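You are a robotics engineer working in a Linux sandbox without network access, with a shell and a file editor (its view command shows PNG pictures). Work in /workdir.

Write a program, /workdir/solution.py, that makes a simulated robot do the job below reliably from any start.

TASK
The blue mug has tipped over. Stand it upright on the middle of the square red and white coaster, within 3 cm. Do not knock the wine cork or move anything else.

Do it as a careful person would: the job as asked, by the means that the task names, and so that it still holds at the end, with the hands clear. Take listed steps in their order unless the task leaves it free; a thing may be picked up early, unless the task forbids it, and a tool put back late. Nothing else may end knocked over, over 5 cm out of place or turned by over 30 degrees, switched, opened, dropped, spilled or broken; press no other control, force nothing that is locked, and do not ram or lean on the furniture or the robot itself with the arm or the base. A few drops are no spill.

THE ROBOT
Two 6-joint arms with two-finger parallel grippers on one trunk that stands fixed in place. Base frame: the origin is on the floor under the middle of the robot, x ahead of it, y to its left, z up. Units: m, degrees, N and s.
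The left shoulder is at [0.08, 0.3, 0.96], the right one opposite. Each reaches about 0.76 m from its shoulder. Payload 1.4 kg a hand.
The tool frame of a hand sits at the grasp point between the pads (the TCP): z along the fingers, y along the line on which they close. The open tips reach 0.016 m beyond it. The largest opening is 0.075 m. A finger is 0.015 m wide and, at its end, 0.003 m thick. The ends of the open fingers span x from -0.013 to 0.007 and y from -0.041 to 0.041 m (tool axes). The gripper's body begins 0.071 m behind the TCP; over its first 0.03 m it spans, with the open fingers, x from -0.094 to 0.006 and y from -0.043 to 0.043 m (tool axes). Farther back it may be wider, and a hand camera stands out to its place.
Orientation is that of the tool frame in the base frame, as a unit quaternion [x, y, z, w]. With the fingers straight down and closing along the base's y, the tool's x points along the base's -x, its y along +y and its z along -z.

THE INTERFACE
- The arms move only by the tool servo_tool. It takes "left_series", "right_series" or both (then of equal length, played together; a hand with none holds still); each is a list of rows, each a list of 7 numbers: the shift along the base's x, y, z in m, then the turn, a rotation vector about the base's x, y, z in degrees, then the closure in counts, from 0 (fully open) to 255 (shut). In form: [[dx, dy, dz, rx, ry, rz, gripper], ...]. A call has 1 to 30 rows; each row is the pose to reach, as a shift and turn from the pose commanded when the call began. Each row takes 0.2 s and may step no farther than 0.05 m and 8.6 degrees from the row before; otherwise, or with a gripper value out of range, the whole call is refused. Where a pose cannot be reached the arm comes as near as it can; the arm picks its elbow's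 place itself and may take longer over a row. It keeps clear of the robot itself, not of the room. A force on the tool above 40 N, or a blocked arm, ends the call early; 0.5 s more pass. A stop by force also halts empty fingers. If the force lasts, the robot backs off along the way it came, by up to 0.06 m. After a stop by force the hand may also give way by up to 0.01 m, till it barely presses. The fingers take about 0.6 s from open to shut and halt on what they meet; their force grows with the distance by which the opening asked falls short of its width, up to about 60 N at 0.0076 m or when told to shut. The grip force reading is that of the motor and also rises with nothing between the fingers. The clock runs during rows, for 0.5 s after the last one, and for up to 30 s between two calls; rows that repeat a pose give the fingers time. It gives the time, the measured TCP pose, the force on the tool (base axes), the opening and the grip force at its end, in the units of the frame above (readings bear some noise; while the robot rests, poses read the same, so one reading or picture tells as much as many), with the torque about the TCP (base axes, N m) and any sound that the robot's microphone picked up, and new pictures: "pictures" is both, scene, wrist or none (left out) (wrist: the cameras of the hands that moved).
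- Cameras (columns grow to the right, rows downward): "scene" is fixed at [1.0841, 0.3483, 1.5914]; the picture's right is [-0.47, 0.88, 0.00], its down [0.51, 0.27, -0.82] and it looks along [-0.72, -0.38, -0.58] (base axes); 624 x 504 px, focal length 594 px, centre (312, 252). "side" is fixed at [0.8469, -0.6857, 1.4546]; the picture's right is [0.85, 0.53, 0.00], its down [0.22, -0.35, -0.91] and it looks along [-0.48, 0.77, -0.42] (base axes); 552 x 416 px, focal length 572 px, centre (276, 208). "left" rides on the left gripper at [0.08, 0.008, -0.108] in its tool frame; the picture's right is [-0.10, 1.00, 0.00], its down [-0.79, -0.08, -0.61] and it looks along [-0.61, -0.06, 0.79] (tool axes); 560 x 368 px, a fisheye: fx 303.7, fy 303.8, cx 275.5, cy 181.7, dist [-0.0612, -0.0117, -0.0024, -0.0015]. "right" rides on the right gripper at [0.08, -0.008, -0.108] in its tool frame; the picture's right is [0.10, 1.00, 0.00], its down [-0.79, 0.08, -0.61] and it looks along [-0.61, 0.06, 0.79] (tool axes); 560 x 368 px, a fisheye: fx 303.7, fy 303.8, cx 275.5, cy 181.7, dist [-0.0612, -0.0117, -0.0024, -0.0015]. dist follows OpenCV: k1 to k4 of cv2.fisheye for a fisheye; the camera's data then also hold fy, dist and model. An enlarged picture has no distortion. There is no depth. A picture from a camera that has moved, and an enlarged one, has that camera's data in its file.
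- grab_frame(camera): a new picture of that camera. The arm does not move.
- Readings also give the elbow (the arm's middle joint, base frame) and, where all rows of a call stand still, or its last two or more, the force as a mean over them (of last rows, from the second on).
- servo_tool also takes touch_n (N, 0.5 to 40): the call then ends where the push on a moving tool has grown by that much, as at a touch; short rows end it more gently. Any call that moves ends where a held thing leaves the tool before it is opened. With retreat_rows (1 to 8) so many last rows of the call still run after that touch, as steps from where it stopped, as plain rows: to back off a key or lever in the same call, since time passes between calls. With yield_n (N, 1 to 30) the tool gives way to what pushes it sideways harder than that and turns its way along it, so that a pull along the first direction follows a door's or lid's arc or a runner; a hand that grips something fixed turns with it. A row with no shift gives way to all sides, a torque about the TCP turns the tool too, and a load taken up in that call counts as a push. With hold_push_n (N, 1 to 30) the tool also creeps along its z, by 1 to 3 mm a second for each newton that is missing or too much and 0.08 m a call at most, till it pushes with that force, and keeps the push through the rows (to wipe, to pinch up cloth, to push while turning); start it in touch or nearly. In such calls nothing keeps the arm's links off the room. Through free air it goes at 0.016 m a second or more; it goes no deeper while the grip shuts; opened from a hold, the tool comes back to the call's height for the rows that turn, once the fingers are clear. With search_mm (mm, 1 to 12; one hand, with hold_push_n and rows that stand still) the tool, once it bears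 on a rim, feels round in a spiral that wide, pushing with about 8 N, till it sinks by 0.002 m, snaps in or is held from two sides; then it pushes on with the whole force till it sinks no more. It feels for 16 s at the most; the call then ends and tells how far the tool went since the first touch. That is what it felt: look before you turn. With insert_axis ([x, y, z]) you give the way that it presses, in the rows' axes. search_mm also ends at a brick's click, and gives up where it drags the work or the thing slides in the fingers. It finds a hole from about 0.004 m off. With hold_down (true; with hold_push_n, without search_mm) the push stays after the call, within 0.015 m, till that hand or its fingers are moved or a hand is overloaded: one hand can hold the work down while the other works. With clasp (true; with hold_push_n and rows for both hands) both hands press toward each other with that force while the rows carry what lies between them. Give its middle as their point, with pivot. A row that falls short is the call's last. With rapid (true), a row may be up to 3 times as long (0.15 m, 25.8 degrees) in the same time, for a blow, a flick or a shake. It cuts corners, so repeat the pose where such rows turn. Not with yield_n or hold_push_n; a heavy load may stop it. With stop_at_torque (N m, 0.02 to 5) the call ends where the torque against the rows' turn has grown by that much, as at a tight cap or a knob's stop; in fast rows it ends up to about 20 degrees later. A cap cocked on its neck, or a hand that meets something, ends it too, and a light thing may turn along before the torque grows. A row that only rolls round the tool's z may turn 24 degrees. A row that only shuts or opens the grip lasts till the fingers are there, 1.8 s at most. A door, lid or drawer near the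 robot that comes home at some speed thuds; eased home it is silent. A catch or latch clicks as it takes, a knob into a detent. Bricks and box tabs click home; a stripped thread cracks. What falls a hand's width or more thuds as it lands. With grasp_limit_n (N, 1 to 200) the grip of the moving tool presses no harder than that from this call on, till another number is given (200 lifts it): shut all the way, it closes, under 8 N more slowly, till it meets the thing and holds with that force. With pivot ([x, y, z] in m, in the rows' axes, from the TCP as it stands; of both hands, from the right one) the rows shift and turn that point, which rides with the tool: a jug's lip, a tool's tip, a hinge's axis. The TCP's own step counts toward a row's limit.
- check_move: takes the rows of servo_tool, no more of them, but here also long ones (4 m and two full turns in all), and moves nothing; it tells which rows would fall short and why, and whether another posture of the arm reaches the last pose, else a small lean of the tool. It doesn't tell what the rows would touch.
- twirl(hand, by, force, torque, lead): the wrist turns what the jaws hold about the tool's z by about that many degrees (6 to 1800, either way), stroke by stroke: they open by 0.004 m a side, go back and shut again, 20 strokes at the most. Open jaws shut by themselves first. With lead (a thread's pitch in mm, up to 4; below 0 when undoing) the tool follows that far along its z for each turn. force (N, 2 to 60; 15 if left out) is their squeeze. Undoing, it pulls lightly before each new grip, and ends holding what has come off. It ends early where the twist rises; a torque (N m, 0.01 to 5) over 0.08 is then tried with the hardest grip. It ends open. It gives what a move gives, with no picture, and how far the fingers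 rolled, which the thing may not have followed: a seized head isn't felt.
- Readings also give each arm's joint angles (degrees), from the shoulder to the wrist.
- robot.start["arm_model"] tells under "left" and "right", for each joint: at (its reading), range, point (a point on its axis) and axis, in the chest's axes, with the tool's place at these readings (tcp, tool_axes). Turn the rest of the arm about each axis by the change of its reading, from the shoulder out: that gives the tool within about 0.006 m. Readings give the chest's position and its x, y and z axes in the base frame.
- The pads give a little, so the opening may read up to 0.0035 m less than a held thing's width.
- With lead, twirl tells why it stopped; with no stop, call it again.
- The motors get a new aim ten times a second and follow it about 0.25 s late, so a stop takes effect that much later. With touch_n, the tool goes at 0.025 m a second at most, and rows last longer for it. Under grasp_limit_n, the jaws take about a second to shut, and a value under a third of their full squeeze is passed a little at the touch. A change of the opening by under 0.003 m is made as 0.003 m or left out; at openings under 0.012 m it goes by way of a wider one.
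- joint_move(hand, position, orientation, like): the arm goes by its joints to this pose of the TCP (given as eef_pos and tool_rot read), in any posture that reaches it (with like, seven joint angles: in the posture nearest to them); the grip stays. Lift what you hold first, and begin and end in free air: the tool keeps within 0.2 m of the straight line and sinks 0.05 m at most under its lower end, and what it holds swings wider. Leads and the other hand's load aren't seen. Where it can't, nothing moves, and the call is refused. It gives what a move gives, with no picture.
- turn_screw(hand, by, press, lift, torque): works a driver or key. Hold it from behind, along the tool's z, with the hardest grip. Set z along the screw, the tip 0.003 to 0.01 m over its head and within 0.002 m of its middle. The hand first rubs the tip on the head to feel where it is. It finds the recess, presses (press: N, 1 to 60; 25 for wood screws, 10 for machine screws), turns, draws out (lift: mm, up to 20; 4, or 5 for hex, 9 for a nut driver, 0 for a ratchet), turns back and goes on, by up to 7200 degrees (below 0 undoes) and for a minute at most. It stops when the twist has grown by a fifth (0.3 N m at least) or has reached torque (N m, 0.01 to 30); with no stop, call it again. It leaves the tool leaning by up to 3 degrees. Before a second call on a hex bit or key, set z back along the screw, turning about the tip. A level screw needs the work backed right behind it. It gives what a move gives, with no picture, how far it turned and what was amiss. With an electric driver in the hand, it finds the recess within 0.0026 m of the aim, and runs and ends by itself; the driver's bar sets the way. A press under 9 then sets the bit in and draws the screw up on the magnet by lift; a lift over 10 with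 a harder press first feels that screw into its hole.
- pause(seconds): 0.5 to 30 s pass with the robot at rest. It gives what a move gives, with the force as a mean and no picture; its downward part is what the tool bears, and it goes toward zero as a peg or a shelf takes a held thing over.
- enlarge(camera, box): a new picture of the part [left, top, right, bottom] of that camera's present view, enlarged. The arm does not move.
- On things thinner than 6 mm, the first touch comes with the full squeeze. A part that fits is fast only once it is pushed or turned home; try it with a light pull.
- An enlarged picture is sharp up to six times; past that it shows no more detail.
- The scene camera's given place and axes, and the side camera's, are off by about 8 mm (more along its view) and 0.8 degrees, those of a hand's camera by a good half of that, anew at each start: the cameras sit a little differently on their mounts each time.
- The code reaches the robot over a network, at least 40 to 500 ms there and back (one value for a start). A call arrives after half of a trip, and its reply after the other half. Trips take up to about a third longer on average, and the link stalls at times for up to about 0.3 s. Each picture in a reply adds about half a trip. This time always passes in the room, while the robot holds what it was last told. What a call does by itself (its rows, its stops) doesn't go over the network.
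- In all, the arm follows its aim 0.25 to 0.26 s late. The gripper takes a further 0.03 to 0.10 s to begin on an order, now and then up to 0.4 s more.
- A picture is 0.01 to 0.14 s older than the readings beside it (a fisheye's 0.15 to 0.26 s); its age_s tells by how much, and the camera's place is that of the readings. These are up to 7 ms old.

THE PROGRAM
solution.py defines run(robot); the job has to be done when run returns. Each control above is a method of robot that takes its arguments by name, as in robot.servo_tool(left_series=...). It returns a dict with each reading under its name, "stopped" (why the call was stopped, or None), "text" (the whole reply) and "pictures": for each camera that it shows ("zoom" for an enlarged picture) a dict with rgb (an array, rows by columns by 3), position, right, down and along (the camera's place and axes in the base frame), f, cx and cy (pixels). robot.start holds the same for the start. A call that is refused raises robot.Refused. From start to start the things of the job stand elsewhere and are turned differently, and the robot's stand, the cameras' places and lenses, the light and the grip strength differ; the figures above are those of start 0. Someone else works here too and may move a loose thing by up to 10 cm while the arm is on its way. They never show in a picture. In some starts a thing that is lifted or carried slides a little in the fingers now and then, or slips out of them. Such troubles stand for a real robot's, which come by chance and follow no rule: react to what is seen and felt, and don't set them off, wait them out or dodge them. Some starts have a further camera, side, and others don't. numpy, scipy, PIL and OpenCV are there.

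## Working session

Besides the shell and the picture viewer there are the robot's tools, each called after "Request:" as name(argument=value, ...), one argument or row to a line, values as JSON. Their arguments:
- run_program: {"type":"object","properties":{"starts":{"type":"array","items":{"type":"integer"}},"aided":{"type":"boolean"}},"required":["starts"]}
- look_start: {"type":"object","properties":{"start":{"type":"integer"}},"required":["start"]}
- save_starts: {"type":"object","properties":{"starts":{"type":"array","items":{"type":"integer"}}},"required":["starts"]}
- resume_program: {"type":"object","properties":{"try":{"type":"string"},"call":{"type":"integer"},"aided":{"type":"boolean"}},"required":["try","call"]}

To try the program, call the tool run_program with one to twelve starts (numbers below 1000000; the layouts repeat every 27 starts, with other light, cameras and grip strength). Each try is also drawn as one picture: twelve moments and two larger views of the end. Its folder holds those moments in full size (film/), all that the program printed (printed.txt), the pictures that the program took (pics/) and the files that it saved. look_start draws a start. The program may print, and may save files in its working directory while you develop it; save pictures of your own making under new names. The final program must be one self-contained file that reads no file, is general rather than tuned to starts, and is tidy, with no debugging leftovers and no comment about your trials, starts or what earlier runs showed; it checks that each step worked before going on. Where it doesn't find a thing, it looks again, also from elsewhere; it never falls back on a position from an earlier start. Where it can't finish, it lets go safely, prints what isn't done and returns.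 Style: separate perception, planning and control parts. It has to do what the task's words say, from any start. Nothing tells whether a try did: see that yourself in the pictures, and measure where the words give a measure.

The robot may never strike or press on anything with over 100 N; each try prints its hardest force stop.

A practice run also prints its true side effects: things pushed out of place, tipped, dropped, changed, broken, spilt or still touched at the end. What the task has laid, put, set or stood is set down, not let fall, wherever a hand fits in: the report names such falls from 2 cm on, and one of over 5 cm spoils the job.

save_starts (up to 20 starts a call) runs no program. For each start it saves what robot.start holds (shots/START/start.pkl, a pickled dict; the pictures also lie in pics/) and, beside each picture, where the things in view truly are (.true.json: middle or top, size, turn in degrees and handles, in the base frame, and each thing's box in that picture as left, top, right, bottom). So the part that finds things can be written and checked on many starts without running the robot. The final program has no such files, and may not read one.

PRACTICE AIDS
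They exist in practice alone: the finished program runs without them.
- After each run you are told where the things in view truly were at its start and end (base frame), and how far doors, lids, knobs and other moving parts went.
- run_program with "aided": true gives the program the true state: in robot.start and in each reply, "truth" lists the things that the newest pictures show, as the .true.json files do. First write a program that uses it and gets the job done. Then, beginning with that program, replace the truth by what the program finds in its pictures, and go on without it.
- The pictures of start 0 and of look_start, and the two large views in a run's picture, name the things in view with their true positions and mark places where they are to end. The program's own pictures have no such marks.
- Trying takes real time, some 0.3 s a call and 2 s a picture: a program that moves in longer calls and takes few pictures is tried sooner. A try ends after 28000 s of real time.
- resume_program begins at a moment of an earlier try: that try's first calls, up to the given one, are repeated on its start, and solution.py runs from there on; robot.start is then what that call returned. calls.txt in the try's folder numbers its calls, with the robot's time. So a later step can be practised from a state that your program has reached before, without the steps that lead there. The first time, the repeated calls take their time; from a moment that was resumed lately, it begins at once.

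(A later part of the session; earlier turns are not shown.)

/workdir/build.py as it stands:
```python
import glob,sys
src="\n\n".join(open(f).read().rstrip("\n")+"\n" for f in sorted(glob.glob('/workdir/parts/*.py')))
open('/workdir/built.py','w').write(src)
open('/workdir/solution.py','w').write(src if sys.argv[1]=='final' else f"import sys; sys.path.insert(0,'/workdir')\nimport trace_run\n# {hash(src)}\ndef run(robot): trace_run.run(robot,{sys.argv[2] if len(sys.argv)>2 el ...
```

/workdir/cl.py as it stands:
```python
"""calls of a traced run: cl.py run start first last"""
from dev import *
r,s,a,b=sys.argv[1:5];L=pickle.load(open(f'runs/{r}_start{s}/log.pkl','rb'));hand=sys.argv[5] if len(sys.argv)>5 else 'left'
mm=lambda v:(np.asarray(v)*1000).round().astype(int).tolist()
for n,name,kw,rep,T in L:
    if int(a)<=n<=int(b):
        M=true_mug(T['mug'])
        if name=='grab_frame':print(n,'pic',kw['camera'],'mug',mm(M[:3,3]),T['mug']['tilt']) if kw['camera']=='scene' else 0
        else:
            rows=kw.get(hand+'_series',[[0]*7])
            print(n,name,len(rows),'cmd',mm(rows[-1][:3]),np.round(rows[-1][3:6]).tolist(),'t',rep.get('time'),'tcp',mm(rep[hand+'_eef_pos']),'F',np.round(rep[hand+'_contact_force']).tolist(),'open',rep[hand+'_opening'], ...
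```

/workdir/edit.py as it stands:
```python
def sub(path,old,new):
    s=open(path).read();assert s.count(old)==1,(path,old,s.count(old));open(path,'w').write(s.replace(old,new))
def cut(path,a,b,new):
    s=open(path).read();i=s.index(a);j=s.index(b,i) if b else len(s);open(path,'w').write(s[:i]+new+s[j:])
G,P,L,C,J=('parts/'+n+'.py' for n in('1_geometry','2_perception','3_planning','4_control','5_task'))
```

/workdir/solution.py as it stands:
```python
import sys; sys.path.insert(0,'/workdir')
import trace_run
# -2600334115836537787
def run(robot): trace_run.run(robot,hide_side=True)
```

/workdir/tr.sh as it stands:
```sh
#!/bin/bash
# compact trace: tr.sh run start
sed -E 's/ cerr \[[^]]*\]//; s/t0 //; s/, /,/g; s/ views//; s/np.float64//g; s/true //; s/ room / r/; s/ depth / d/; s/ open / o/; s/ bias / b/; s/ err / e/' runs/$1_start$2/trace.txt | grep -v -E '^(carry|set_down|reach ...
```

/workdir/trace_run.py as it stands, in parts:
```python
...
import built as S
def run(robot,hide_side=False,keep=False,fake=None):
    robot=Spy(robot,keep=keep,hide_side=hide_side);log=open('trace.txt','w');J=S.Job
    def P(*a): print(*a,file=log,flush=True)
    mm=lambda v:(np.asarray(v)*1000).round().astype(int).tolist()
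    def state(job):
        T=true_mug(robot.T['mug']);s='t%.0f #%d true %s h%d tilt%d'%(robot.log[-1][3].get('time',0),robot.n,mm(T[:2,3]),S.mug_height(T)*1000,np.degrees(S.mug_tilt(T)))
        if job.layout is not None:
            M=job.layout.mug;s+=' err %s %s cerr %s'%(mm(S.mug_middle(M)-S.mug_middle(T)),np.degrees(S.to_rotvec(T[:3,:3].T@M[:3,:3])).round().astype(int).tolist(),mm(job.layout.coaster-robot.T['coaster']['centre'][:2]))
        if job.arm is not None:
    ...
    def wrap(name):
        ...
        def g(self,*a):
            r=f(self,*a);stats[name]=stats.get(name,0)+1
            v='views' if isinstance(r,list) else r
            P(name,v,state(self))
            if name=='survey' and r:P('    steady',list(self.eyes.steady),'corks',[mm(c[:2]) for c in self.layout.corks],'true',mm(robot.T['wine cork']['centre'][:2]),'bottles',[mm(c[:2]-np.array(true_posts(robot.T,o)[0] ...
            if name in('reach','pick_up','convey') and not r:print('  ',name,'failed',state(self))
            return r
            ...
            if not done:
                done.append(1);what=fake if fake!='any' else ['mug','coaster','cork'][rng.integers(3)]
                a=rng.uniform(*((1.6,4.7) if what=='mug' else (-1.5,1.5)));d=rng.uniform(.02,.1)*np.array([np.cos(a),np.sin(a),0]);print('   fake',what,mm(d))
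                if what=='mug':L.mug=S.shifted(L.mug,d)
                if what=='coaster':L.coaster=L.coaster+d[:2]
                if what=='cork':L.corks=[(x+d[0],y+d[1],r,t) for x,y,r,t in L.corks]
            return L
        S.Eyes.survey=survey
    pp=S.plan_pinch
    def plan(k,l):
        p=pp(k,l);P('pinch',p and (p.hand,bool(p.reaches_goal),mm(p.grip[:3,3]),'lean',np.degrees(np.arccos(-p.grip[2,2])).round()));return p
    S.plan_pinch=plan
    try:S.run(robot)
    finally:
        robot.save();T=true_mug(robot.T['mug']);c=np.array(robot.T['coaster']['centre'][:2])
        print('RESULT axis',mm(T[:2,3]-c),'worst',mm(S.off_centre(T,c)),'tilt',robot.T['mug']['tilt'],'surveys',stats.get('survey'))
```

```bash
cd /workdir && for f in runs/012_start*; do echo -n "$f "; grep -o 'room [0-9-]*/[0-9-]*' $f/trace.txt | sed 's/room //' | awk -F/ 'NR==1||$1<a{a=$1} NR==1||$2<b{b=$2} END{print a,b}'; done; python3 build.py trace "fake='any'"
```

```text
runs/012_start23 34 43
runs/012_start26 41 87
runs/012_start30 53 76
runs/012_start38 59 110
runs/012_start39 51 84
runs/012_start40 69 49
runs/012_start41 41 109
runs/012_start42 39 87
```

Request:
run_program(
  starts=[43,44,45,46,47,48,49,50],
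  aided=true,
)

```text
start 43: the program ran to its end; ended at 95 s after 115 calls; force stops 0; side effects: none; picture: runs/013_start43/film.png
truly, at the start (base frame, m): mug middle [0.618, -0.093, 0.931], turned -8.0 degrees; coaster middle [0.474, 0.376, 0.901], turned 35.0 degrees; wine cork middle [0.6, 0.38, 0.919], turned 153.0 degrees; lemon middle [0.562, -0.31, 0.95], turned -112.0 degrees; wooden board middle [0.57, -0.37, 0.911], turned -90.0 degrees; lime middle [0.577, -0.45, 0.945], turned -62.0 degrees; serving drawer middle [0.626, -0.185, 0.761], slid to 0.0 (shut 0.0, open 0.4); bar drawer middle [0.626, 0.5, 0.762], slid to 0.0 (shut 0.0, open 0.4); wooden spoon middle [0.702, 0.35, 0.908], turned 92.0 degrees
truly, at the end (base frame, m): mug middle [0.485, 0.384, 0.949], turned 34.0 degrees; coaster middle [0.474, 0.376, 0.901], turned 35.0 degrees; wine cork middle [0.6, 0.38, 0.919], turned 153.0 degrees; lemon middle [0.562, -0.31, 0.95], turned -112.0 degrees
truly, parts that move: serving drawer slides from 0 (shut) to 400 (open) mm: 0 at the start, 0 to 0 on the way, 0 at the end; bar drawer slides from 0 (shut) to 400 (open) mm: 0 at the start, 0 to 0 on the way, 0 at the end; corkscrew worm turns from 0 (shut) to 90 (open) degrees: -0 at the start, -0 to -0 on the way, -0 at the end; corkscrew lever turns from 0 (shut) to 130 (open) degrees: 0 at the start, 0 to 0 on the way, 0 at the end
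   fake mug [-74, 27, 0]
   reach failed t0 #12 true [594, -138] h1 tilt89 err [0, 1, -1] [0, 1, -1] cerr [0, -2] bias [0, 0, 0, 0, 0, 0] open 47.9/0N room 313/123
The mug stands on the middle of the coaster.
RESULT axis [-5, -3] worst 14 tilt 0 surveys 3

start 44: the program ran to its end; ended at 89 s after 117 calls; force stops 0; side effects: none; picture: runs/013_start44/film.png
truly, at the start (base frame, m): mug middle [0.618, -0.093, 0.931], turned -8.0 degrees; coaster middle [0.486, 0.069, 0.901], turned 172.0 degrees; wine cork middle [0.453, 0.171, 0.919], turned -167.0 degrees; lemon middle [0.562, -0.31, 0.95], turned -112.0 degrees; wooden board middle [0.57, -0.37, 0.911], turned -90.0 degrees; lime middle [0.577, -0.45, 0.945], turned -62.0 degrees; serving drawer middle [0.626, -0.185, 0.761], slid to 0.0 (shut 0.0, open 0.4); bar drawer middle [0.626, 0.5, 0.762], slid to 0.0 (shut 0.0, open 0.4); wooden spoon middle [0.702, 0.35, 0.908], turned 92.0 degrees
truly, at the end (base frame, m): mug middle [0.498, 0.067, 0.949], turned -18.0 degrees; coaster middle [0.486, 0.069, 0.901], turned 172.0 degrees; wine cork middle [0.453, 0.171, 0.919], turned -167.0 degrees; lemon middle [0.562, -0.31, 0.95], turned -112.0 degrees; wooden board middle [0.57, -0.37, 0.911], turned -90.0 degrees
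truly, parts that move: serving drawer slides from 0 (shut) to 400 (open) mm: 0 at the start, 0 to 0 on the way, 0 at the end; bar drawer slides from 0 (shut) to 400 (open) mm: 0 at the start, 0 to 0 on the way, 0 at the end; corkscrew worm turns from 0 (shut) to 90 (open) degrees: -0 at the start, -0 to -0 on the way, -0 at the end; corkscrew lever turns from 0 (shut) to 130 (open) degrees: 0 at the start, 0 to 0 on the way, 0 at the end
   fake coaster [2, 22, 0]
The mug stands on the middle of the coaster.
RESULT axis [-6, 4] worst 12 tilt 0 surveys 2

start 45: the program ran to its end; ended at 69 s after 96 calls; force stops 0; side effects: none; picture: runs/013_start45/film.png
truly, at the start (base frame, m): mug middle [0.618, -0.043, 0.931], turned -8.0 degrees; coaster middle [0.536, 0.123, 0.901], turned -148.0 degrees; wine cork middle [0.556, 0.412, 0.919], turned -87.0 degrees; lemon middle [0.562, -0.26, 0.95], turned -112.0 degrees; wooden board middle [0.57, -0.32, 0.911], turned -90.0 degrees; lime middle [0.577, -0.4, 0.945], turned -62.0 degrees; serving drawer middle [0.626, -0.135, 0.761], slid to 0.0 (shut 0.0, open 0.4); wooden spoon middle [0.702, 0.4, 0.908], turned 92.0 degrees; bar drawer middle [0.626, 0.55, 0.762], slid to 0.0 (shut 0.0, open 0.4)
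truly, at the end (base frame, m): mug middle [0.548, 0.124, 0.949], turned 4.0 degrees; coaster middle [0.536, 0.123, 0.901], turned -148.0 degrees; wine cork middle [0.556, 0.412, 0.919], turned -87.0 degrees; lemon middle [0.562, -0.26, 0.95], turned -112.0 degrees; wooden board middle [0.57, -0.32, 0.911], turned -90.0 degrees; lime middle [0.577, -0.4, 0.945], turned -62.0 degrees
truly, parts that move: serving drawer slides from 0 (shut) to 400 (open) mm: 0 at the start, 0 to 0 on the way, 0 at the end; bar drawer slides from 0 (shut) to 400 (open) mm: 0 at the start, 0 to 0 on the way, 0 at the end; corkscrew worm turns from 0 (shut) to 90 (open) degrees: -0 at the start, -0 to -0 on the way, -0 at the end; corkscrew lever turns from 0 (shut) to 130 (open) degrees: 0 at the start, 0 to 0 on the way, 0 at the end
   fake cork [11, -28, 0]
The mug stands on the middle of the coaster.
RESULT axis [-7, 0] worst 12 tilt 0 surveys 2

start 46: the program ran to its end; ended at 103 s after 141 calls; force stops 0; side effects: none; picture: runs/013_start46/film.png
truly, at the start (base frame, m): mug middle [0.618, -0.143, 0.931], turned -8.0 degrees; coaster middle [0.468, 0.1, 0.901], turned 150.0 degrees; wine cork middle [0.442, 0.2, 0.919], turned -37.0 degrees; lemon middle [0.562, -0.36, 0.95], turned -112.0 degrees; wooden board middle [0.57, -0.42, 0.911], turned -90.0 degrees; lime middle [0.577, -0.5, 0.945], turned -62.0 degrees; serving drawer middle [0.626, -0.236, 0.761], slid to 0.0 (shut 0.0, open 0.4); bar drawer middle [0.626, 0.45, 0.762], slid to 0.0 (shut 0.0, open 0.4); wooden spoon middle [0.702, 0.3, 0.908], turned 92.0 degrees
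truly, at the end (base frame, m): mug middle [0.48, 0.105, 0.949], turned 10.0 degrees; coaster middle [0.468, 0.1, 0.901], turned 150.0 degrees; wine cork middle [0.442, 0.2, 0.919], turned -37.0 degrees; lemon middle [0.562, -0.36, 0.95], turned -112.0 degrees
truly, parts that move: serving drawer slides from 0 (shut) to 400 (open) mm: 0 at the start, 0 to 0 on the way, 0 at the end; bar drawer slides from 0 (shut) to 400 (open) mm: 0 at the start, 0 to 0 on the way, 0 at the end; corkscrew worm turns from 0 (shut) to 90 (open) degrees: -0 at the start, -0 to -0 on the way, -0 at the end; corkscrew lever turns from 0 (shut) to 130 (open) degrees: 0 at the start, 0 to 0 on the way, 0 at the end
   fake mug [-15, -50, 0]
   reach failed t0 #12 true [594, -188] h1 tilt89 err [0, -2, -2] [0, 0, 0] cerr [0, -4] bias [0, 0, 0, 0, 0, 0] open 48.0/0N room 337/123
The mug stands on the middle of the coaster.
RESULT axis [-7, 2] worst 13 tilt 0 surveys 3

start 47: the program ran to its end; ended at 127 s after 106 calls; force stops 0; side effects: none; picture: runs/013_start47/film.png
truly, at the start (base frame, m): mug middle [0.618, -0.143, 0.931], turned -8.0 degrees; coaster middle [0.564, 0.029, 0.901], turned -32.0 degrees; wine cork middle [0.643, 0.169, 0.919], turned 152.0 degrees; lemon middle [0.562, -0.36, 0.95], turned -112.0 degrees; wooden board middle [0.57, -0.42, 0.911], turned -90.0 degrees; lime middle [0.577, -0.5, 0.945], turned -62.0 degrees; serving drawer middle [0.626, -0.236, 0.761], slid to 0.0 (shut 0.0, open 0.4); bar drawer middle [0.626, 0.45, 0.762], slid to 0.0 (shut 0.0, open 0.4); wooden spoon middle [0.702, 0.3, 0.908], turned 92.0 degrees
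truly, at the end (base frame, m): mug middle [0.574, 0.023, 0.949], turned -32.0 degrees; coaster middle [0.564, 0.029, 0.901], turned -32.0 degrees; wine cork middle [0.643, 0.169, 0.919], turned 152.0 degrees; lemon middle [0.562, -0.36, 0.95], turned -112.0 degrees; wooden board middle [0.57, -0.42, 0.911], turned -90.0 degrees
truly, parts that move: serving drawer slides from 0 (shut) to 400 (open) mm: 0 at the start, 0 to 0 on the way, 0 at the end; bar drawer slides from 0 (shut) to 400 (open) mm: 0 at the start, 0 to 0 on the way, 0 at the end; corkscrew worm turns from 0 (shut) to 90 (open) degrees: -0 at the start, -0 to -0 on the way, -0 at the end; corkscrew lever turns from 0 (shut) to 130 (open) degrees: 0 at the start, 0 to 0 on the way, 0 at the end
   fake mug [-47, -4, 0]
   reach failed t0 #12 true [594, -188] h1 tilt89 err [4, 11, -3] [0, 0, 0] cerr [2, 9] bias [0, 0, 0, 0, 0, 0] open 47.9/0N room 324/123
The mug stands on the middle of the coaster.
RESULT axis [-6, 4] worst 12 tilt 0 surveys 3

start 48: the program ran to its end; ended at 72 s after 92 calls; force stops 0; side effects: none; picture: runs/013_start48/film.png
truly, at the start (base frame, m): mug middle [0.618, -0.143, 0.931], turned -8.0 degrees; coaster middle [0.5, 0.09, 0.901], turned 35.0 degrees; wine cork middle [0.474, 0.259, 0.919], turned -36.0 degrees; lemon middle [0.562, -0.36, 0.95], turned -112.0 degrees; wooden board middle [0.57, -0.42, 0.911], turned -90.0 degrees; lime middle [0.577, -0.5, 0.945], turned -62.0 degrees; serving drawer middle [0.626, -0.236, 0.761], slid to 0.0 (shut 0.0, open 0.4); bar drawer middle [0.626, 0.45, 0.762], slid to 0.0 (shut 0.0, open 0.4); wooden spoon middle [0.702, 0.3, 0.908], turned 92.0 degrees
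truly, at the end (base frame, m): mug middle [0.511, 0.079, 0.949], turned -11.0 degrees; coaster middle [0.5, 0.09, 0.901], turned 35.0 degrees; wine cork middle [0.474, 0.259, 0.919], turned -36.0 degrees; lemon middle [0.562, -0.36, 0.95], turned -112.0 degrees; wooden board middle [0.57, -0.42, 0.911], turned -90.0 degrees
truly, parts that move: serving drawer slides from 0 (shut) to 400 (open) mm: 0 at the start, 0 to 0 on the way, 0 at the end; bar drawer slides from 0 (shut) to 400 (open) mm: 0 at the start, 0 to 0 on the way, 0 at the end; corkscrew worm turns from 0 (shut) to 90 (open) degrees: -0 at the start, -0 to -0 on the way, -0 at the end; corkscrew lever turns from 0 (shut) to 130 (open) degrees: 0 at the start, 0 to 0 on the way, 0 at the end
   fake coaster [35, 63, 0]
The mug stands on the middle of the coaster.
RESULT axis [-8, -7] worst 16 tilt 0 surveys 2

start 49: the program ran to its end; ended at 83 s after 90 calls; force stops 0; side effects: none; picture: runs/013_start49/film.png
truly, at the start (base frame, m): mug middle [0.618, -0.043, 0.931], turned -8.0 degrees; coaster middle [0.45, 0.139, 0.901], turned 5.0 degrees; wine cork middle [0.559, 0.268, 0.919], turned -143.0 degrees; lemon middle [0.562, -0.26, 0.95], turned -112.0 degrees; wooden board middle [0.57, -0.32, 0.911], turned -90.0 degrees; lime middle [0.577, -0.4, 0.945], turned -62.0 degrees; serving drawer middle [0.626, -0.135, 0.761], slid to 0.0 (shut 0.0, open 0.4); wooden spoon middle [0.702, 0.4, 0.908], turned 92.0 degrees; bar drawer middle [0.626, 0.55, 0.762], slid to 0.0 (shut 0.0, open 0.4)
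truly, at the end (base frame, m): mug middle [0.459, 0.134, 0.949], turned -16.0 degrees; coaster middle [0.45, 0.139, 0.901], turned 5.0 degrees; wine cork middle [0.559, 0.268, 0.919], turned -143.0 degrees; lemon middle [0.562, -0.26, 0.95], turned -112.0 degrees; wooden board middle [0.57, -0.32, 0.911], turned -90.0 degrees
truly, parts that move: serving drawer slides from 0 (shut) to 400 (open) mm: 0 at the start, 0 to 0 on the way, 0 at the end; bar drawer slides from 0 (shut) to 400 (open) mm: 0 at the start, 0 to 0 on the way, 0 at the end; corkscrew worm turns from 0 (shut) to 90 (open) degrees: -0 at the start, -0 to -0 on the way, -0 at the end; corkscrew lever turns from 0 (shut) to 130 (open) degrees: 0 at the start, 0 to 0 on the way, 0 at the end
   fake mug [-15, 89, 0]
   reach failed t0 #12 true [594, -88] h1 tilt89 err [-1, 0, -1] [0, 1, 0] cerr [-2, -3] bias [0, 0, 0, 0, 0, 0] open 47.9/0N room 286/123
The mug stands on the middle of the coaster.
RESULT axis [-9, 0] worst 10 tilt 0 surveys 3

start 50: the program ran to its end; ended at 132 s after 107 calls; force stops 0; side effects: none; picture: runs/013_start50/film.png
truly, at the start (base frame, m): mug middle [0.668, -0.093, 0.931], turned -8.0 degrees; coaster middle [0.538, 0.097, 0.901], turned 101.0 degrees; wine cork middle [0.679, 0.151, 0.919], turned -28.0 degrees; lemon middle [0.612, -0.31, 0.95], turned -112.0 degrees; wooden board middle [0.62, -0.37, 0.911], turned -90.0 degrees; lime middle [0.627, -0.45, 0.945], turned -62.0 degrees; serving drawer middle [0.676, -0.186, 0.761], slid to 0.0 (shut 0.0, open 0.4); wooden spoon middle [0.752, 0.35, 0.908], turned 92.0 degrees; bar drawer middle [0.676, 0.5, 0.762], slid to 0.0 (shut 0.0, open 0.4)
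truly, at the end (base frame, m): mug middle [0.553, 0.093, 0.949], turned -3.0 degrees; coaster middle [0.538, 0.097, 0.901], turned 101.0 degrees; wine cork middle [0.679, 0.151, 0.919], turned -28.0 degrees; lemon middle [0.612, -0.31, 0.95], turned -112.0 degrees
truly, parts that move: serving drawer slides from 0 (shut) to 400 (open) mm: 0 at the start, 0 to 0 on the way, 0 at the end; bar drawer slides from 0 (shut) to 400 (open) mm: 0 at the start, 0 to 0 on the way, 0 at the end; corkscrew worm turns from 0 (shut) to 90 (open) degrees: -0 at the start, -0 to -0 on the way, -0 at the end; corkscrew lever turns from 0 (shut) to 130 (open) degrees: 0 at the start, 0 to 0 on the way, 0 at the end
   fake mug [-12, -87, 0]
   reach failed t0 #12 true [644, -138] h1 tilt89 err [1, 6, -2] [0, 1, 0] cerr [0, 3] bias [0, 0, 0, 0, 0, 0] open 48.0/0N room 361/123
The mug stands on the middle of the coaster.
RESULT axis [-4, -3] worst 16 tilt 0 surveys 3
```

```bash
cd /workdir && python3 - <<'E'
from edit import *
sub('trace_run.py',"fake=None):","fake=None,drop=None):")
sub('trace_run.py',"    pp=S.plan_pinch\n","""    if drop:   # the grip goes slack once, somewhere in the first carry
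        rng=np.random.default_rng(int(robot.T['coaster']['centre'][1]*1e3)+drop[2]);left=[int(rng.integers(drop[0],drop[1]+1))];cv=J.convey;on=[0];raw=robot.r
        def convey(self,w):
            on[0]=1
            try:return cv(self,w)
            finally:on[0]=0
        J.convey=convey
        class Slack:
            def __getattr__(s,n):return getattr(raw,n)
            def servo_tool(s,**kw):
                if on[0]:
                    left[0]-=1
                    if left[0]==0:
                        k=[k for k in kw if k.endswith('series')][0];rows=[list(r) for r in kw[k]];i=int(rng.integers(max(len(rows)-3,1)))
                        for r in rows[i:i+int(rng.integers(2,4))]:r[6]=185
                        kw[k]=rows+[rows[-1][:6]+[255]];print('   slack at call',robot.n+1,'row',i,'of',len(rows),'tilt',robot.T['mug']['tilt'])
                return raw.servo_tool(**kw)
        robot.r=Slack()
    pp=S.plan_pinch
""")
sub('trace_run.py',"print('  ',name,'failed',state(self))","print('  ',name,'failed',state(self).split(' err')[0])")
E
python3 build.py trace "drop=(1,3,0)"
```

```text
(no output)
```

Request:
run_program(
  starts=[51,52,53,54,55,56,58,59,60,64],
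  aided=true,
)

```text
start 51: the program ran to its end; ended at 150 s after 137 calls; force stops 0; side effects: none; picture: runs/014_start51/film.png
truly, at the start (base frame, m): mug middle [0.618, -0.143, 0.931], turned -8.0 degrees; coaster middle [0.526, 0.146, 0.901], turned 24.0 degrees; wine cork middle [0.63, 0.167, 0.919], turned -9.0 degrees; lemon middle [0.562, -0.36, 0.95], turned -112.0 degrees; wooden board middle [0.57, -0.42, 0.911], turned -90.0 degrees; lime middle [0.577, -0.5, 0.945], turned -62.0 degrees; serving drawer middle [0.626, -0.236, 0.761], slid to 0.0 (shut 0.0, open 0.4); bar drawer middle [0.626, 0.45, 0.762], slid to 0.0 (shut 0.0, open 0.4); wooden spoon middle [0.702, 0.3, 0.908], turned 92.0 degrees
truly, at the end (base frame, m): mug middle [0.536, 0.147, 0.949], turned 49.0 degrees; coaster middle [0.526, 0.146, 0.901], turned 24.0 degrees; wine cork middle [0.63, 0.167, 0.919], turned -9.0 degrees; lemon middle [0.562, -0.36, 0.95], turned -112.0 degrees
truly, parts that move: serving drawer slides from 0 (shut) to 400 (open) mm: 0 at the start, 0 to 0 on the way, 0 at the end; bar drawer slides from 0 (shut) to 400 (open) mm: 0 at the start, 0 to 0 on the way, 0 at the end; corkscrew worm turns from 0 (shut) to 90 (open) degrees: -0 at the start, -0 to -0 on the way, -0 at the end; corkscrew lever turns from 0 (shut) to 130 (open) degrees: 0 at the start, 0 to 0 on the way, 0 at the end
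   slack at call 64 row 1 of 5 tilt 45
   convey failed t0 #68 true [558, -74] h0 tilt0
The mug stands on the middle of the coaster.
RESULT axis [-2, -13] worst 14 tilt 0 surveys 3

start 52: the program ran to its end; ended at 112 s after 153 calls; force stops 0; side effects: none; picture: runs/014_start52/film.png
truly, at the start (base frame, m): mug middle [0.618, -0.093, 0.931], turned -8.0 degrees; coaster middle [0.482, 0.105, 0.901], turned -73.0 degrees; wine cork middle [0.431, 0.226, 0.919], turned -157.0 degrees; lemon middle [0.562, -0.31, 0.95], turned -112.0 degrees; wooden board middle [0.57, -0.37, 0.911], turned -90.0 degrees; lime middle [0.577, -0.45, 0.945], turned -62.0 degrees; serving drawer middle [0.626, -0.185, 0.761], slid to 0.0 (shut 0.0, open 0.4); bar drawer middle [0.626, 0.5, 0.762], slid to 0.0 (shut 0.0, open 0.4); wooden spoon middle [0.702, 0.35, 0.908], turned 92.0 degrees
truly, at the end (base frame, m): mug middle [0.496, 0.1, 0.949], turned -26.0 degrees; coaster middle [0.482, 0.105, 0.901], turned -73.0 degrees; wine cork middle [0.431, 0.226, 0.919], turned -157.0 degrees; lemon middle [0.562, -0.31, 0.95], turned -112.0 degrees; wooden board middle [0.57, -0.37, 0.911], turned -90.0 degrees
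truly, parts that move: serving drawer slides from 0 (shut) to 400 (open) mm: 0 at the start, 0 to 0 on the way, 0 at the end; bar drawer slides from 0 (shut) to 400 (open) mm: 0 at the start, 0 to 0 on the way, 0 at the end; corkscrew worm turns from 0 (shut) to 90 (open) degrees: -0 at the start, -0 to -0 on the way, -0 at the end; corkscrew lever turns from 0 (shut) to 130 (open) degrees: 0 at the start, 0 to 0 on the way, 0 at the end
   slack at call 54 row 2 of 7 tilt 88
   convey failed t0 #58 true [603, -57] h1 tilt89
The mug stands on the middle of the coaster.
RESULT axis [-3, 3] worst 15 tilt 0 surveys 3

start 53: the program ran to its end; ended at 207 s after 178 calls; force stops 0; side effects: none; picture: runs/014_start53/film.png
truly, at the start (base frame, m): mug middle [0.618, -0.093, 0.931], turned -8.0 degrees; coaster middle [0.486, 0.22, 0.901], turned 47.0 degrees; wine cork middle [0.599, 0.335, 0.919], turned -15.0 degrees; lemon middle [0.562, -0.31, 0.95], turned -112.0 degrees; wooden board middle [0.57, -0.37, 0.911], turned -90.0 degrees; lime middle [0.577, -0.45, 0.945], turned -62.0 degrees; serving drawer middle [0.626, -0.185, 0.761], slid to 0.0 (shut 0.0, open 0.4); bar drawer middle [0.626, 0.5, 0.762], slid to 0.0 (shut 0.0, open 0.4); wooden spoon middle [0.702, 0.35, 0.908], turned 92.0 degrees
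truly, at the end (base frame, m): mug middle [0.499, 0.226, 0.949], turned 29.0 degrees; coaster middle [0.486, 0.22, 0.901], turned 47.0 degrees; wine cork middle [0.599, 0.335, 0.919], turned -15.0 degrees; lemon middle [0.562, -0.31, 0.95], turned -112.0 degrees
truly, parts that move: serving drawer slides from 0 (shut) to 400 (open) mm: 0 at the start, 0 to 0 on the way, 0 at the end; bar drawer slides from 0 (shut) to 400 (open) mm: 0 at the start, 0 to 0 on the way, 0 at the end; corkscrew worm turns from 0 (shut) to 90 (open) degrees: -0 at the start, -0 to -0 on the way, -0 at the end; corkscrew lever turns from 0 (shut) to 130 (open) degrees: 0 at the start, 0 to 0 on the way, 0 at the end
   slack at call 65 row 1 of 5 tilt 43
   convey failed t0 #69 true [543, -13] h0 tilt0
   !! STOPPED call 108 stopped in row 5 (left hand): the held thing left the tool; the commanded pose is now the measured one | []
   convey failed t128 #108 true [529, 38] h0 tilt0
The mug stands on the middle of the coaster.
RESULT axis [-4, -3] worst 14 tilt 0 surveys 4

start 54: the program ran to its end; ended at 126 s after 139 calls; force stops 0; side effects: none; picture: runs/014_start54/film.png
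truly, at the start (base frame, m): mug middle [0.618, -0.093, 0.931], turned -8.0 degrees; coaster middle [0.473, 0.121, 0.901], turned 43.0 degrees; wine cork middle [0.588, 0.265, 0.919], turned 58.0 degrees; lemon middle [0.562, -0.31, 0.95], turned -112.0 degrees; wooden board middle [0.57, -0.37, 0.911], turned -90.0 degrees; lime middle [0.577, -0.45, 0.945], turned -62.0 degrees; serving drawer middle [0.626, -0.185, 0.761], slid to 0.0 (shut 0.0, open 0.4); bar drawer middle [0.626, 0.5, 0.762], slid to 0.0 (shut 0.0, open 0.4); wooden spoon middle [0.702, 0.35, 0.908], turned 92.0 degrees
truly, at the end (base frame, m): mug middle [0.476, 0.13, 0.949], turned 83.0 degrees; coaster middle [0.473, 0.121, 0.901], turned 43.0 degrees; wine cork middle [0.588, 0.265, 0.919], turned 58.0 degrees; lemon middle [0.562, -0.31, 0.95], turned -112.0 degrees; wooden board middle [0.57, -0.37, 0.911], turned -90.0 degrees
truly, parts that move: serving drawer slides from 0 (shut) to 400 (open) mm: 0 at the start, 0 to 0 on the way, 0 at the end; bar drawer slides from 0 (shut) to 400 (open) mm: 0 at the start, 0 to 0 on the way, 0 at the end; corkscrew worm turns from 0 (shut) to 90 (open) degrees: -0 at the start, -0 to -0 on the way, -0 at the end; corkscrew lever turns from 0 (shut) to 130 (open) degrees: 0 at the start, 0 to 0 on the way, 0 at the end
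   slack at call 54 row 4 of 10 tilt 87
   convey failed t0 #58 true [602, -97] h0 tilt0
The mug stands on the middle of the coaster.
RESULT axis [1, -10] worst 10 tilt 0 surveys 3

start 55: the program ran to its end; ended at 115 s after 150 calls; force stops 0; side effects: none; picture: runs/014_start55/film.png
truly, at the start (base frame, m): mug middle [0.618, -0.043, 0.931], turned -8.0 degrees; coaster middle [0.506, 0.151, 0.901], turned -84.0 degrees; wine cork middle [0.635, 0.429, 0.919], turned 68.0 degrees; lemon middle [0.562, -0.26, 0.95], turned -112.0 degrees; wooden board middle [0.57, -0.32, 0.911], turned -90.0 degrees; lime middle [0.577, -0.4, 0.945], turned -62.0 degrees; serving drawer middle [0.626, -0.135, 0.761], slid to 0.0 (shut 0.0, open 0.4); wooden spoon middle [0.702, 0.4, 0.908], turned 92.0 degrees; bar drawer middle [0.626, 0.55, 0.762], slid to 0.0 (shut 0.0, open 0.4)
truly, at the end (base frame, m): mug middle [0.517, 0.156, 0.949], turned 44.0 degrees; coaster middle [0.506, 0.151, 0.901], turned -84.0 degrees; wine cork middle [0.635, 0.429, 0.919], turned 68.0 degrees; lemon middle [0.562, -0.26, 0.95], turned -112.0 degrees; wooden board middle [0.57, -0.32, 0.911], turned -90.0 degrees
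truly, parts that move: serving drawer slides from 0 (shut) to 400 (open) mm: 0 at the start, 0 to 0 on the way, 0 at the end; bar drawer slides from 0 (shut) to 400 (open) mm: 0 at the start, 0 to 0 on the way, 0 at the end; corkscrew worm turns from 0 (shut) to 90 (open) degrees: -0 at the start, -0 to -0 on the way, -0 at the end; corkscrew lever turns from 0 (shut) to 130 (open) degrees: 0 at the start, 0 to 0 on the way, 0 at the end
   slack at call 58 row 1 of 7 tilt 29
   convey failed t0 #62 true [539, -2] h0 tilt0
   !! MOVED mug [0.558, 0.002, 0.947] 12.0 0 -> [0.502, 0.028, 0.947] 14.0 0 call 83 tcp [0.5372, 0.0412, 1.0086]
   reach failed t0 #87 true [484, 23] h0 tilt0
The mug stands on the middle of the coaster.
RESULT axis [-3, -8] worst 12 tilt 0 surveys 4

start 56: the program ran to its end; ended at 149 s after 154 calls; force stops 0; side effects: none; picture: runs/014_start56/film.png
truly, at the start (base frame, m): mug middle [0.618, -0.043, 0.931], turned -8.0 degrees; coaster middle [0.476, 0.375, 0.901], turned 36.0 degrees; wine cork middle [0.646, 0.389, 0.919], turned 89.0 degrees; lemon middle [0.562, -0.26, 0.95], turned -112.0 degrees; wooden board middle [0.57, -0.32, 0.911], turned -90.0 degrees; lime middle [0.577, -0.4, 0.945], turned -62.0 degrees; serving drawer middle [0.626, -0.135, 0.761], slid to 0.0 (shut 0.0, open 0.4); wooden spoon middle [0.702, 0.4, 0.908], turned 92.0 degrees; bar drawer middle [0.626, 0.55, 0.762], slid to 0.0 (shut 0.0, open 0.4)
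truly, at the end (base frame, m): mug middle [0.487, 0.38, 0.949], turned 44.0 degrees; coaster middle [0.476, 0.375, 0.901], turned 36.0 degrees; wine cork middle [0.646, 0.389, 0.919], turned 89.0 degrees; lemon middle [0.562, -0.26, 0.95], turned -112.0 degrees
truly, parts that move: serving drawer slides from 0 (shut) to 400 (open) mm: 0 at the start, 0 to 0 on the way, 0 at the end; bar drawer slides from 0 (shut) to 400 (open) mm: 0 at the start, 0 to 0 on the way, 0 at the end; corkscrew worm turns from 0 (shut) to 90 (open) degrees: -0 at the start, -0 to -0 on the way, -0 at the end; corkscrew lever turns from 0 (shut) to 130 (open) degrees: 0 at the start, 0 to 0 on the way, 0 at the end
   slack at call 54 row 3 of 7 tilt 89
   convey failed t0 #58 true [588, 4] h1 tilt89
The mug stands on the middle of the coaster.
RESULT axis [-3, -8] worst 12 tilt 0 surveys 3

start 58: the program ran to its end; ended at 92 s after 122 calls; force stops 0; side effects: none; picture: runs/014_start58/film.png
truly, at the start (base frame, m): mug middle [0.568, -0.093, 0.931], turned -8.0 degrees; coaster middle [0.5, 0.08, 0.901], turned -25.0 degrees; wine cork middle [0.415, 0.194, 0.919], turned -121.0 degrees; lemon middle [0.512, -0.31, 0.95], turned -112.0 degrees; wooden board middle [0.52, -0.37, 0.911], turned -90.0 degrees; lime middle [0.527, -0.45, 0.945], turned -62.0 degrees; serving drawer middle [0.576, -0.185, 0.761], slid to 0.0 (shut 0.0, open 0.4); wooden spoon middle [0.652, 0.35, 0.908], turned 92.0 degrees; bar drawer middle [0.576, 0.5, 0.762], slid to 0.0 (shut 0.0, open 0.4)
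truly, at the end (base frame, m): mug middle [0.513, 0.079, 0.949], turned 0.0 degrees; coaster middle [0.5, 0.08, 0.901], turned -25.0 degrees; wine cork middle [0.415, 0.194, 0.919], turned -121.0 degrees; lemon middle [0.512, -0.31, 0.95], turned -112.0 degrees; wooden board middle [0.52, -0.37, 0.911], turned -90.0 degrees; lime middle [0.527, -0.45, 0.945], turned -62.0 degrees
truly, parts that move: serving drawer slides from 0 (shut) to 400 (open) mm: 0 at the start, 0 to 0 on the way, 0 at the end; bar drawer slides from 0 (shut) to 400 (open) mm: 0 at the start, 0 to 0 on the way, 0 at the end; corkscrew worm turns from 0 (shut) to 90 (open) degrees: -0 at the start, -0 to -0 on the way, -0 at the end; corkscrew lever turns from 0 (shut) to 130 (open) degrees: 0 at the start, 0 to 0 on the way, 0 at the end
   slack at call 58 row 4 of 9 tilt 30
   convey failed t0 #62 true [465, -48] h0 tilt0
The mug stands on the middle of the coaster.
RESULT axis [-6, -1] worst 13 tilt 0 surveys 3

start 59: the program ran to its end; ended at 101 s after 143 calls; force stops 0; side effects: none; picture: runs/014_start59/film.png
truly, at the start (base frame, m): mug middle [0.568, -0.093, 0.931], turned -8.0 degrees; coaster middle [0.418, 0.226, 0.901], turned -145.0 degrees; wine cork middle [0.509, 0.426, 0.919], turned 96.0 degrees; lemon middle [0.512, -0.31, 0.95], turned -112.0 degrees; wooden board middle [0.52, -0.37, 0.911], turned -90.0 degrees; lime middle [0.527, -0.45, 0.945], turned -62.0 degrees; serving drawer middle [0.576, -0.185, 0.761], slid to 0.0 (shut 0.0, open 0.4); wooden spoon middle [0.652, 0.35, 0.908], turned 92.0 degrees; bar drawer middle [0.576, 0.5, 0.762], slid to 0.0 (shut 0.0, open 0.4)
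truly, at the end (base frame, m): mug middle [0.424, 0.237, 0.949], turned 63.0 degrees; coaster middle [0.418, 0.226, 0.901], turned -145.0 degrees; wine cork middle [0.509, 0.426, 0.919], turned 96.0 degrees; lemon middle [0.512, -0.31, 0.95], turned -112.0 degrees; wooden board middle [0.52, -0.37, 0.911], turned -90.0 degrees
truly, parts that move: serving drawer slides from 0 (shut) to 400 (open) mm: 0 at the start, 0 to 0 on the way, 0 at the end; bar drawer slides from 0 (shut) to 400 (open) mm: 0 at the start, 0 to 0 on the way, 0 at the end; corkscrew worm turns from 0 (shut) to 90 (open) degrees: -0 at the start, -0 to -0 on the way, -0 at the end; corkscrew lever turns from 0 (shut) to 130 (open) degrees: 0 at the start, 0 to 0 on the way, 0 at the end
   slack at call 64 row 1 of 5 tilt 50
   convey failed t0 #68 true [510, -16] h0 tilt0
The mug stands on the middle of the coaster.
RESULT axis [-3, -6] worst 13 tilt 0 surveys 3

start 60: the program ran to its end; ended at 123 s after 134 calls; force stops 0; side effects: none; picture: runs/014_start60/film.png
truly, at the start (base frame, m): mug middle [0.668, -0.093, 0.931], turned -8.0 degrees; coaster middle [0.512, 0.06, 0.901], turned 123.0 degrees; wine cork middle [0.621, 0.207, 0.919], turned 147.0 degrees; lemon middle [0.612, -0.31, 0.95], turned -112.0 degrees; wooden board middle [0.62, -0.37, 0.911], turned -90.0 degrees; lime middle [0.627, -0.45, 0.945], turned -62.0 degrees; serving drawer middle [0.676, -0.186, 0.761], slid to 0.0 (shut 0.0, open 0.4); wooden spoon middle [0.752, 0.35, 0.908], turned 92.0 degrees; bar drawer middle [0.676, 0.5, 0.762], slid to 0.0 (shut 0.0, open 0.4)
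truly, at the end (base frame, m): mug middle [0.522, 0.062, 0.949], turned -20.0 degrees; coaster middle [0.512, 0.06, 0.901], turned 123.0 degrees; wine cork middle [0.621, 0.207, 0.919], turned 147.0 degrees; lemon middle [0.612, -0.31, 0.95], turned -112.0 degrees
truly, parts that move: serving drawer slides from 0 (shut) to 400 (open) mm: 0 at the start, 0 to 0 on the way, 0 at the end; bar drawer slides from 0 (shut) to 400 (open) mm: 0 at the start, 0 to 0 on the way, 0 at the end; corkscrew worm turns from 0 (shut) to 90 (open) degrees: -0 at the start, -0 to -0 on the way, -0 at the end; corkscrew lever turns from 0 (shut) to 130 (open) degrees: 0 at the start, 0 to 0 on the way, 0 at the end
   slack at call 49 row 0 of 6 tilt 86
   convey failed t0 #68 true [539, 127] h17 tilt7
The mug stands on the middle of the coaster.
RESULT axis [-8, 8] worst 12 tilt 0 surveys 3

start 64: the program crashed; ended at 0 s after 0 calls; force stops 0; side effects: none; picture: runs/014_start64/film.png
truly, at the start (base frame, m): mug middle [0.568, -0.143, 0.931], turned -8.0 degrees; coaster middle [0.541, -0.007, 0.901], turned -109.0 degrees; wine cork middle [0.578, 0.285, 0.919], turned 34.0 degrees; lemon middle [0.512, -0.36, 0.95], turned -112.0 degrees; wooden board middle [0.52, -0.42, 0.911], turned -90.0 degrees; lime middle [0.527, -0.5, 0.945], turned -62.0 degrees; serving drawer middle [0.576, -0.236, 0.761], slid to 0.0 (shut 0.0, open 0.4); bar drawer middle [0.576, 0.45, 0.762], slid to 0.0 (shut 0.0, open 0.4); wooden spoon middle [0.652, 0.3, 0.908], turned 92.0 degrees
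truly, at the end (base frame, m): mug middle [0.568, -0.143, 0.931], turned -8.0 degrees; coaster middle [0.541, -0.007, 0.901], turned -109.0 degrees; wine cork middle [0.578, 0.285, 0.919], turned 34.0 degrees; lemon middle [0.512, -0.36, 0.95], turned -112.0 degrees; wooden board middle [0.52, -0.42, 0.911], turned -90.0 degrees; lime middle [0.527, -0.5, 0.945], turned -62.0 degrees; serving drawer middle [0.576, -0.236, 0.761], slid to 0.0 (shut 0.0, open 0.4); bar drawer middle [0.576, 0.45, 0.762], slid to 0.0 (shut 0.0, open 0.4); wooden spoon middle [0.652, 0.3, 0.908], turned 92.0 degrees
truly, parts that move: serving drawer slides from 0 (shut) to 400 (open) mm: 0 at the start, 0 to 0 on the way, 0 at the end; bar drawer slides from 0 (shut) to 400 (open) mm: 0 at the start, 0 to 0 on the way, 0 at the end
Traceback (most recent call last):
  File "solution.py", line 4, in run
    def run(robot): trace_run.run(robot,drop=(1,3,0))
                    ~~~~~~~~~~~~~^^^^^^^^^^^^^^^^^^^^
  File "/workdir/trace_run.py", line 44, in run
    rng=np.random.default_rng(int(robot.T['coaster']['centre'][1]*1e3)+drop[2]);left=[int(rng.integers(drop[0],drop[1]+1))];cv=J.convey;on=[0];raw=robot.r
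  File "numpy/random/_generator.pyx", line 5082, in numpy.random._generator.default_rng
  File "numpy/random/_pcg64.pyx", line 123, in numpy.random._pcg64.PCG64.__init__
  File "numpy/random/bit_generator.pyx", line 535, in numpy.random.bit_generator.BitGenerator.__init__
  File "numpy/random/bit_generator.pyx", line 315, in numpy.random.bit_generator.SeedSequence.__init__
  File "numpy/random/bit_generator.pyx", line 389, in numpy.random.bit_generator.SeedSequence.get_assembled_entropy
  File "numpy/random/bit_generator.pyx", line 140, in numpy.random.bit_generator._coerce_to_uint32_array
  File "numpy/random/bit_generator.pyx", line 70, in numpy.random.bit_generator._int_to_uint32_array
ValueError: expected non-negative integer
```

```bash
cd /workdir && sed -i "s/default_rng(int(robot.T\['coaster'\]\['centre'\]\[1\]\*1e3)+drop/default_rng(500+int(robot.T['coaster']['centre'][1]*1e3)+drop/" trace_run.py; ./tr.sh 014 55 | sed -n 11,22p; python3 cl.py 014 55 68 88; echo; ./tr.sh 014 53 | sed -n 14,26p; ls runs/014_start55/pics | grep png | sed -n 58,78p | tr '\n' ' '
```

```text
track #57 [544,0] h26 tilt28 e[2,8,-1] [0,0,-1] b[0,4,-1,0,-1,1] o7.2/54N r118/115 d26
track None #62 [539,-2] h0 tilt0 e[15,31,37] [-26,13,-11] b[0,4,-1,0,-1,1] o0.0/41N r172/136 d26
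convey False #62 [539,-2] h0 tilt0 e[15,31,37] [-26,13,-11] b[0,4,-1,0,-1,1] o0.0/41N r172/136 d26
let_go None t51 #64 [539,-2] h0 tilerr [15,31,37] [-26,13,-11]
survey True #69 [539,-2] h0 tilt0 e[2,10,1] [0,-1,-4]
    steady ['scene','side','left','right'] corks [[632,432]] [635,429] bottles [[-2,4]]
pinch ('left',True,[21,27,78],'lean',(45.0))
sight True #82 [539,-2] h0 tilt0 e[2,10,1] [1,-1,-4] b[1,4,3,2,-1,0] o47.9/0N r156/136
sight False #87 [484,23] h0 tilt0 e[4,10,1] [1,-1,1] b[1,4,3,2,-1,0] o47.9/0N r141/172
reach False #87 [484,23] h0 tilt0 e[4,10,1] [1,-1,1] b[1,4,3,2,-1,0] o47.9/0N r141/172
let_go None t73 #88 [484,23] h0 tilerr [4,10,1] [1,-1,1]
survey True #93 [484,23] h0 tilt0 e[4,10,1] [1,-1,-4]
70 servo_tool 9 cmd [153, -64, 14] [-4.0, -23.0, -0.0] t 61.8 tcp [441, 119, 1165] F [2.0, 0.0, 1.0] open 0.0479 
71 pic scene mug [539, -2, 899] 0
74 servo_tool 4 cmd [58, -17, -11] [-3.0, -2.0, 6.0] t 64.3 tcp [503, 107, 1156] F [-6.0, 3.0, -7.0] open 0.0479 
75 pic scene mug [539, -2, 899] 0
78 servo_tool 9 cmd [28, -61, -117] [1.0, 12.0, -2.0] t 67.6 tcp [530, 47, 1046] F [0.0, -0.0, 2.0] open 0.0479 
79 pic scene mug [539, -2, 899] 0
83 servo_tool 5 cmd [8, -2, -37] [-1.0, 3.0, 0.0] t 70.2 tcp [537, 41, 1009] F [1.0, -1.0, 1.0] open 0.0479 
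84 servo_tool 2 cmd [3, -1, 18] [-2.0, -2.0, -0.0] t 71.2 tcp [540, 39, 1012] F [5.0, -4.0, 2.0] open 0.0479 
85 pic scene mug [484, 23, 900] 0
88 servo_tool 3 cmd [-9, 1, 21] [0.0, -0.0, -0.0] t 73.3 tcp [534, 43, 1031] F [-6.0, 3.0, -4.0] open 0.0479 

convey False #69 [543,-13] h0 tilt0 e[5,36,39] [-41,17,-2] b[-1,7,-8,-2,1,-2] o0.0/37N r150/113 d28
let_go None t81 #71 [543,-13] h0 tilerr [5,36,39] [-41,17,-2]
survey True #77 [543,-13] h0 tilt0 e[1,-1,1] [1,0,-2]
    steady ['scene','side','left','right'] corks [[600,328]] [599,335] bottles [[-2,-2]]
pinch ('left',True,[21,27,78],'lean',(45.0))
sight True #90 [543,-13] h0 tilt0 e[1,-1,2] [1,0,-2] b[0,9,-4,0,2,1] o48.1/0N r137/113
sight True #95 [543,-13] h0 tilt0 e[1,-1,2] [1,0,-1] b[1,8,-5,0,2,1] o48.1/0N r131/113
sight True #101 [543,-13] h0 tilt0 e[1,-1,2] [1,0,-1] b[-1,6,-4,-1,1,0] o48.1/0N r118/113
track #107 [533,-12] h17 tilt3 e[1,-1,0] [2,0,0] b[-1,7,-5,-1,2,1] o10.9/50N r129/119 d31
convey False t128 #108 [529,38] h0 tilerr [8,-52,20] [3,3,-2] b[-1,7,-5,-1,2,1] o0.0/38N r141/113 d31
let_go None t130 #109 [529,38] h0 tilerr [8,-52,20] [3,3,-2]
survey True #115 [529,38] h0 tilt0 e[1,-1,2] [1,0,-1]
    steady ['scene','side','left','right'] corks [[600,332]] [599,335] bottles [[-2,-6]]
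080_scene.png 081_side.png 082_right.png 084_scene.png 085_side.png 086_right.png 087_left.png 090_scene.png 091_side.png 092_right.png 096_scene.png 097_side.png 098_left.png 099_right.png 102_scene.png 103_side.png 104_right.png 106_scene.png 107_side.png 108_right.png 110_scene.png 
```

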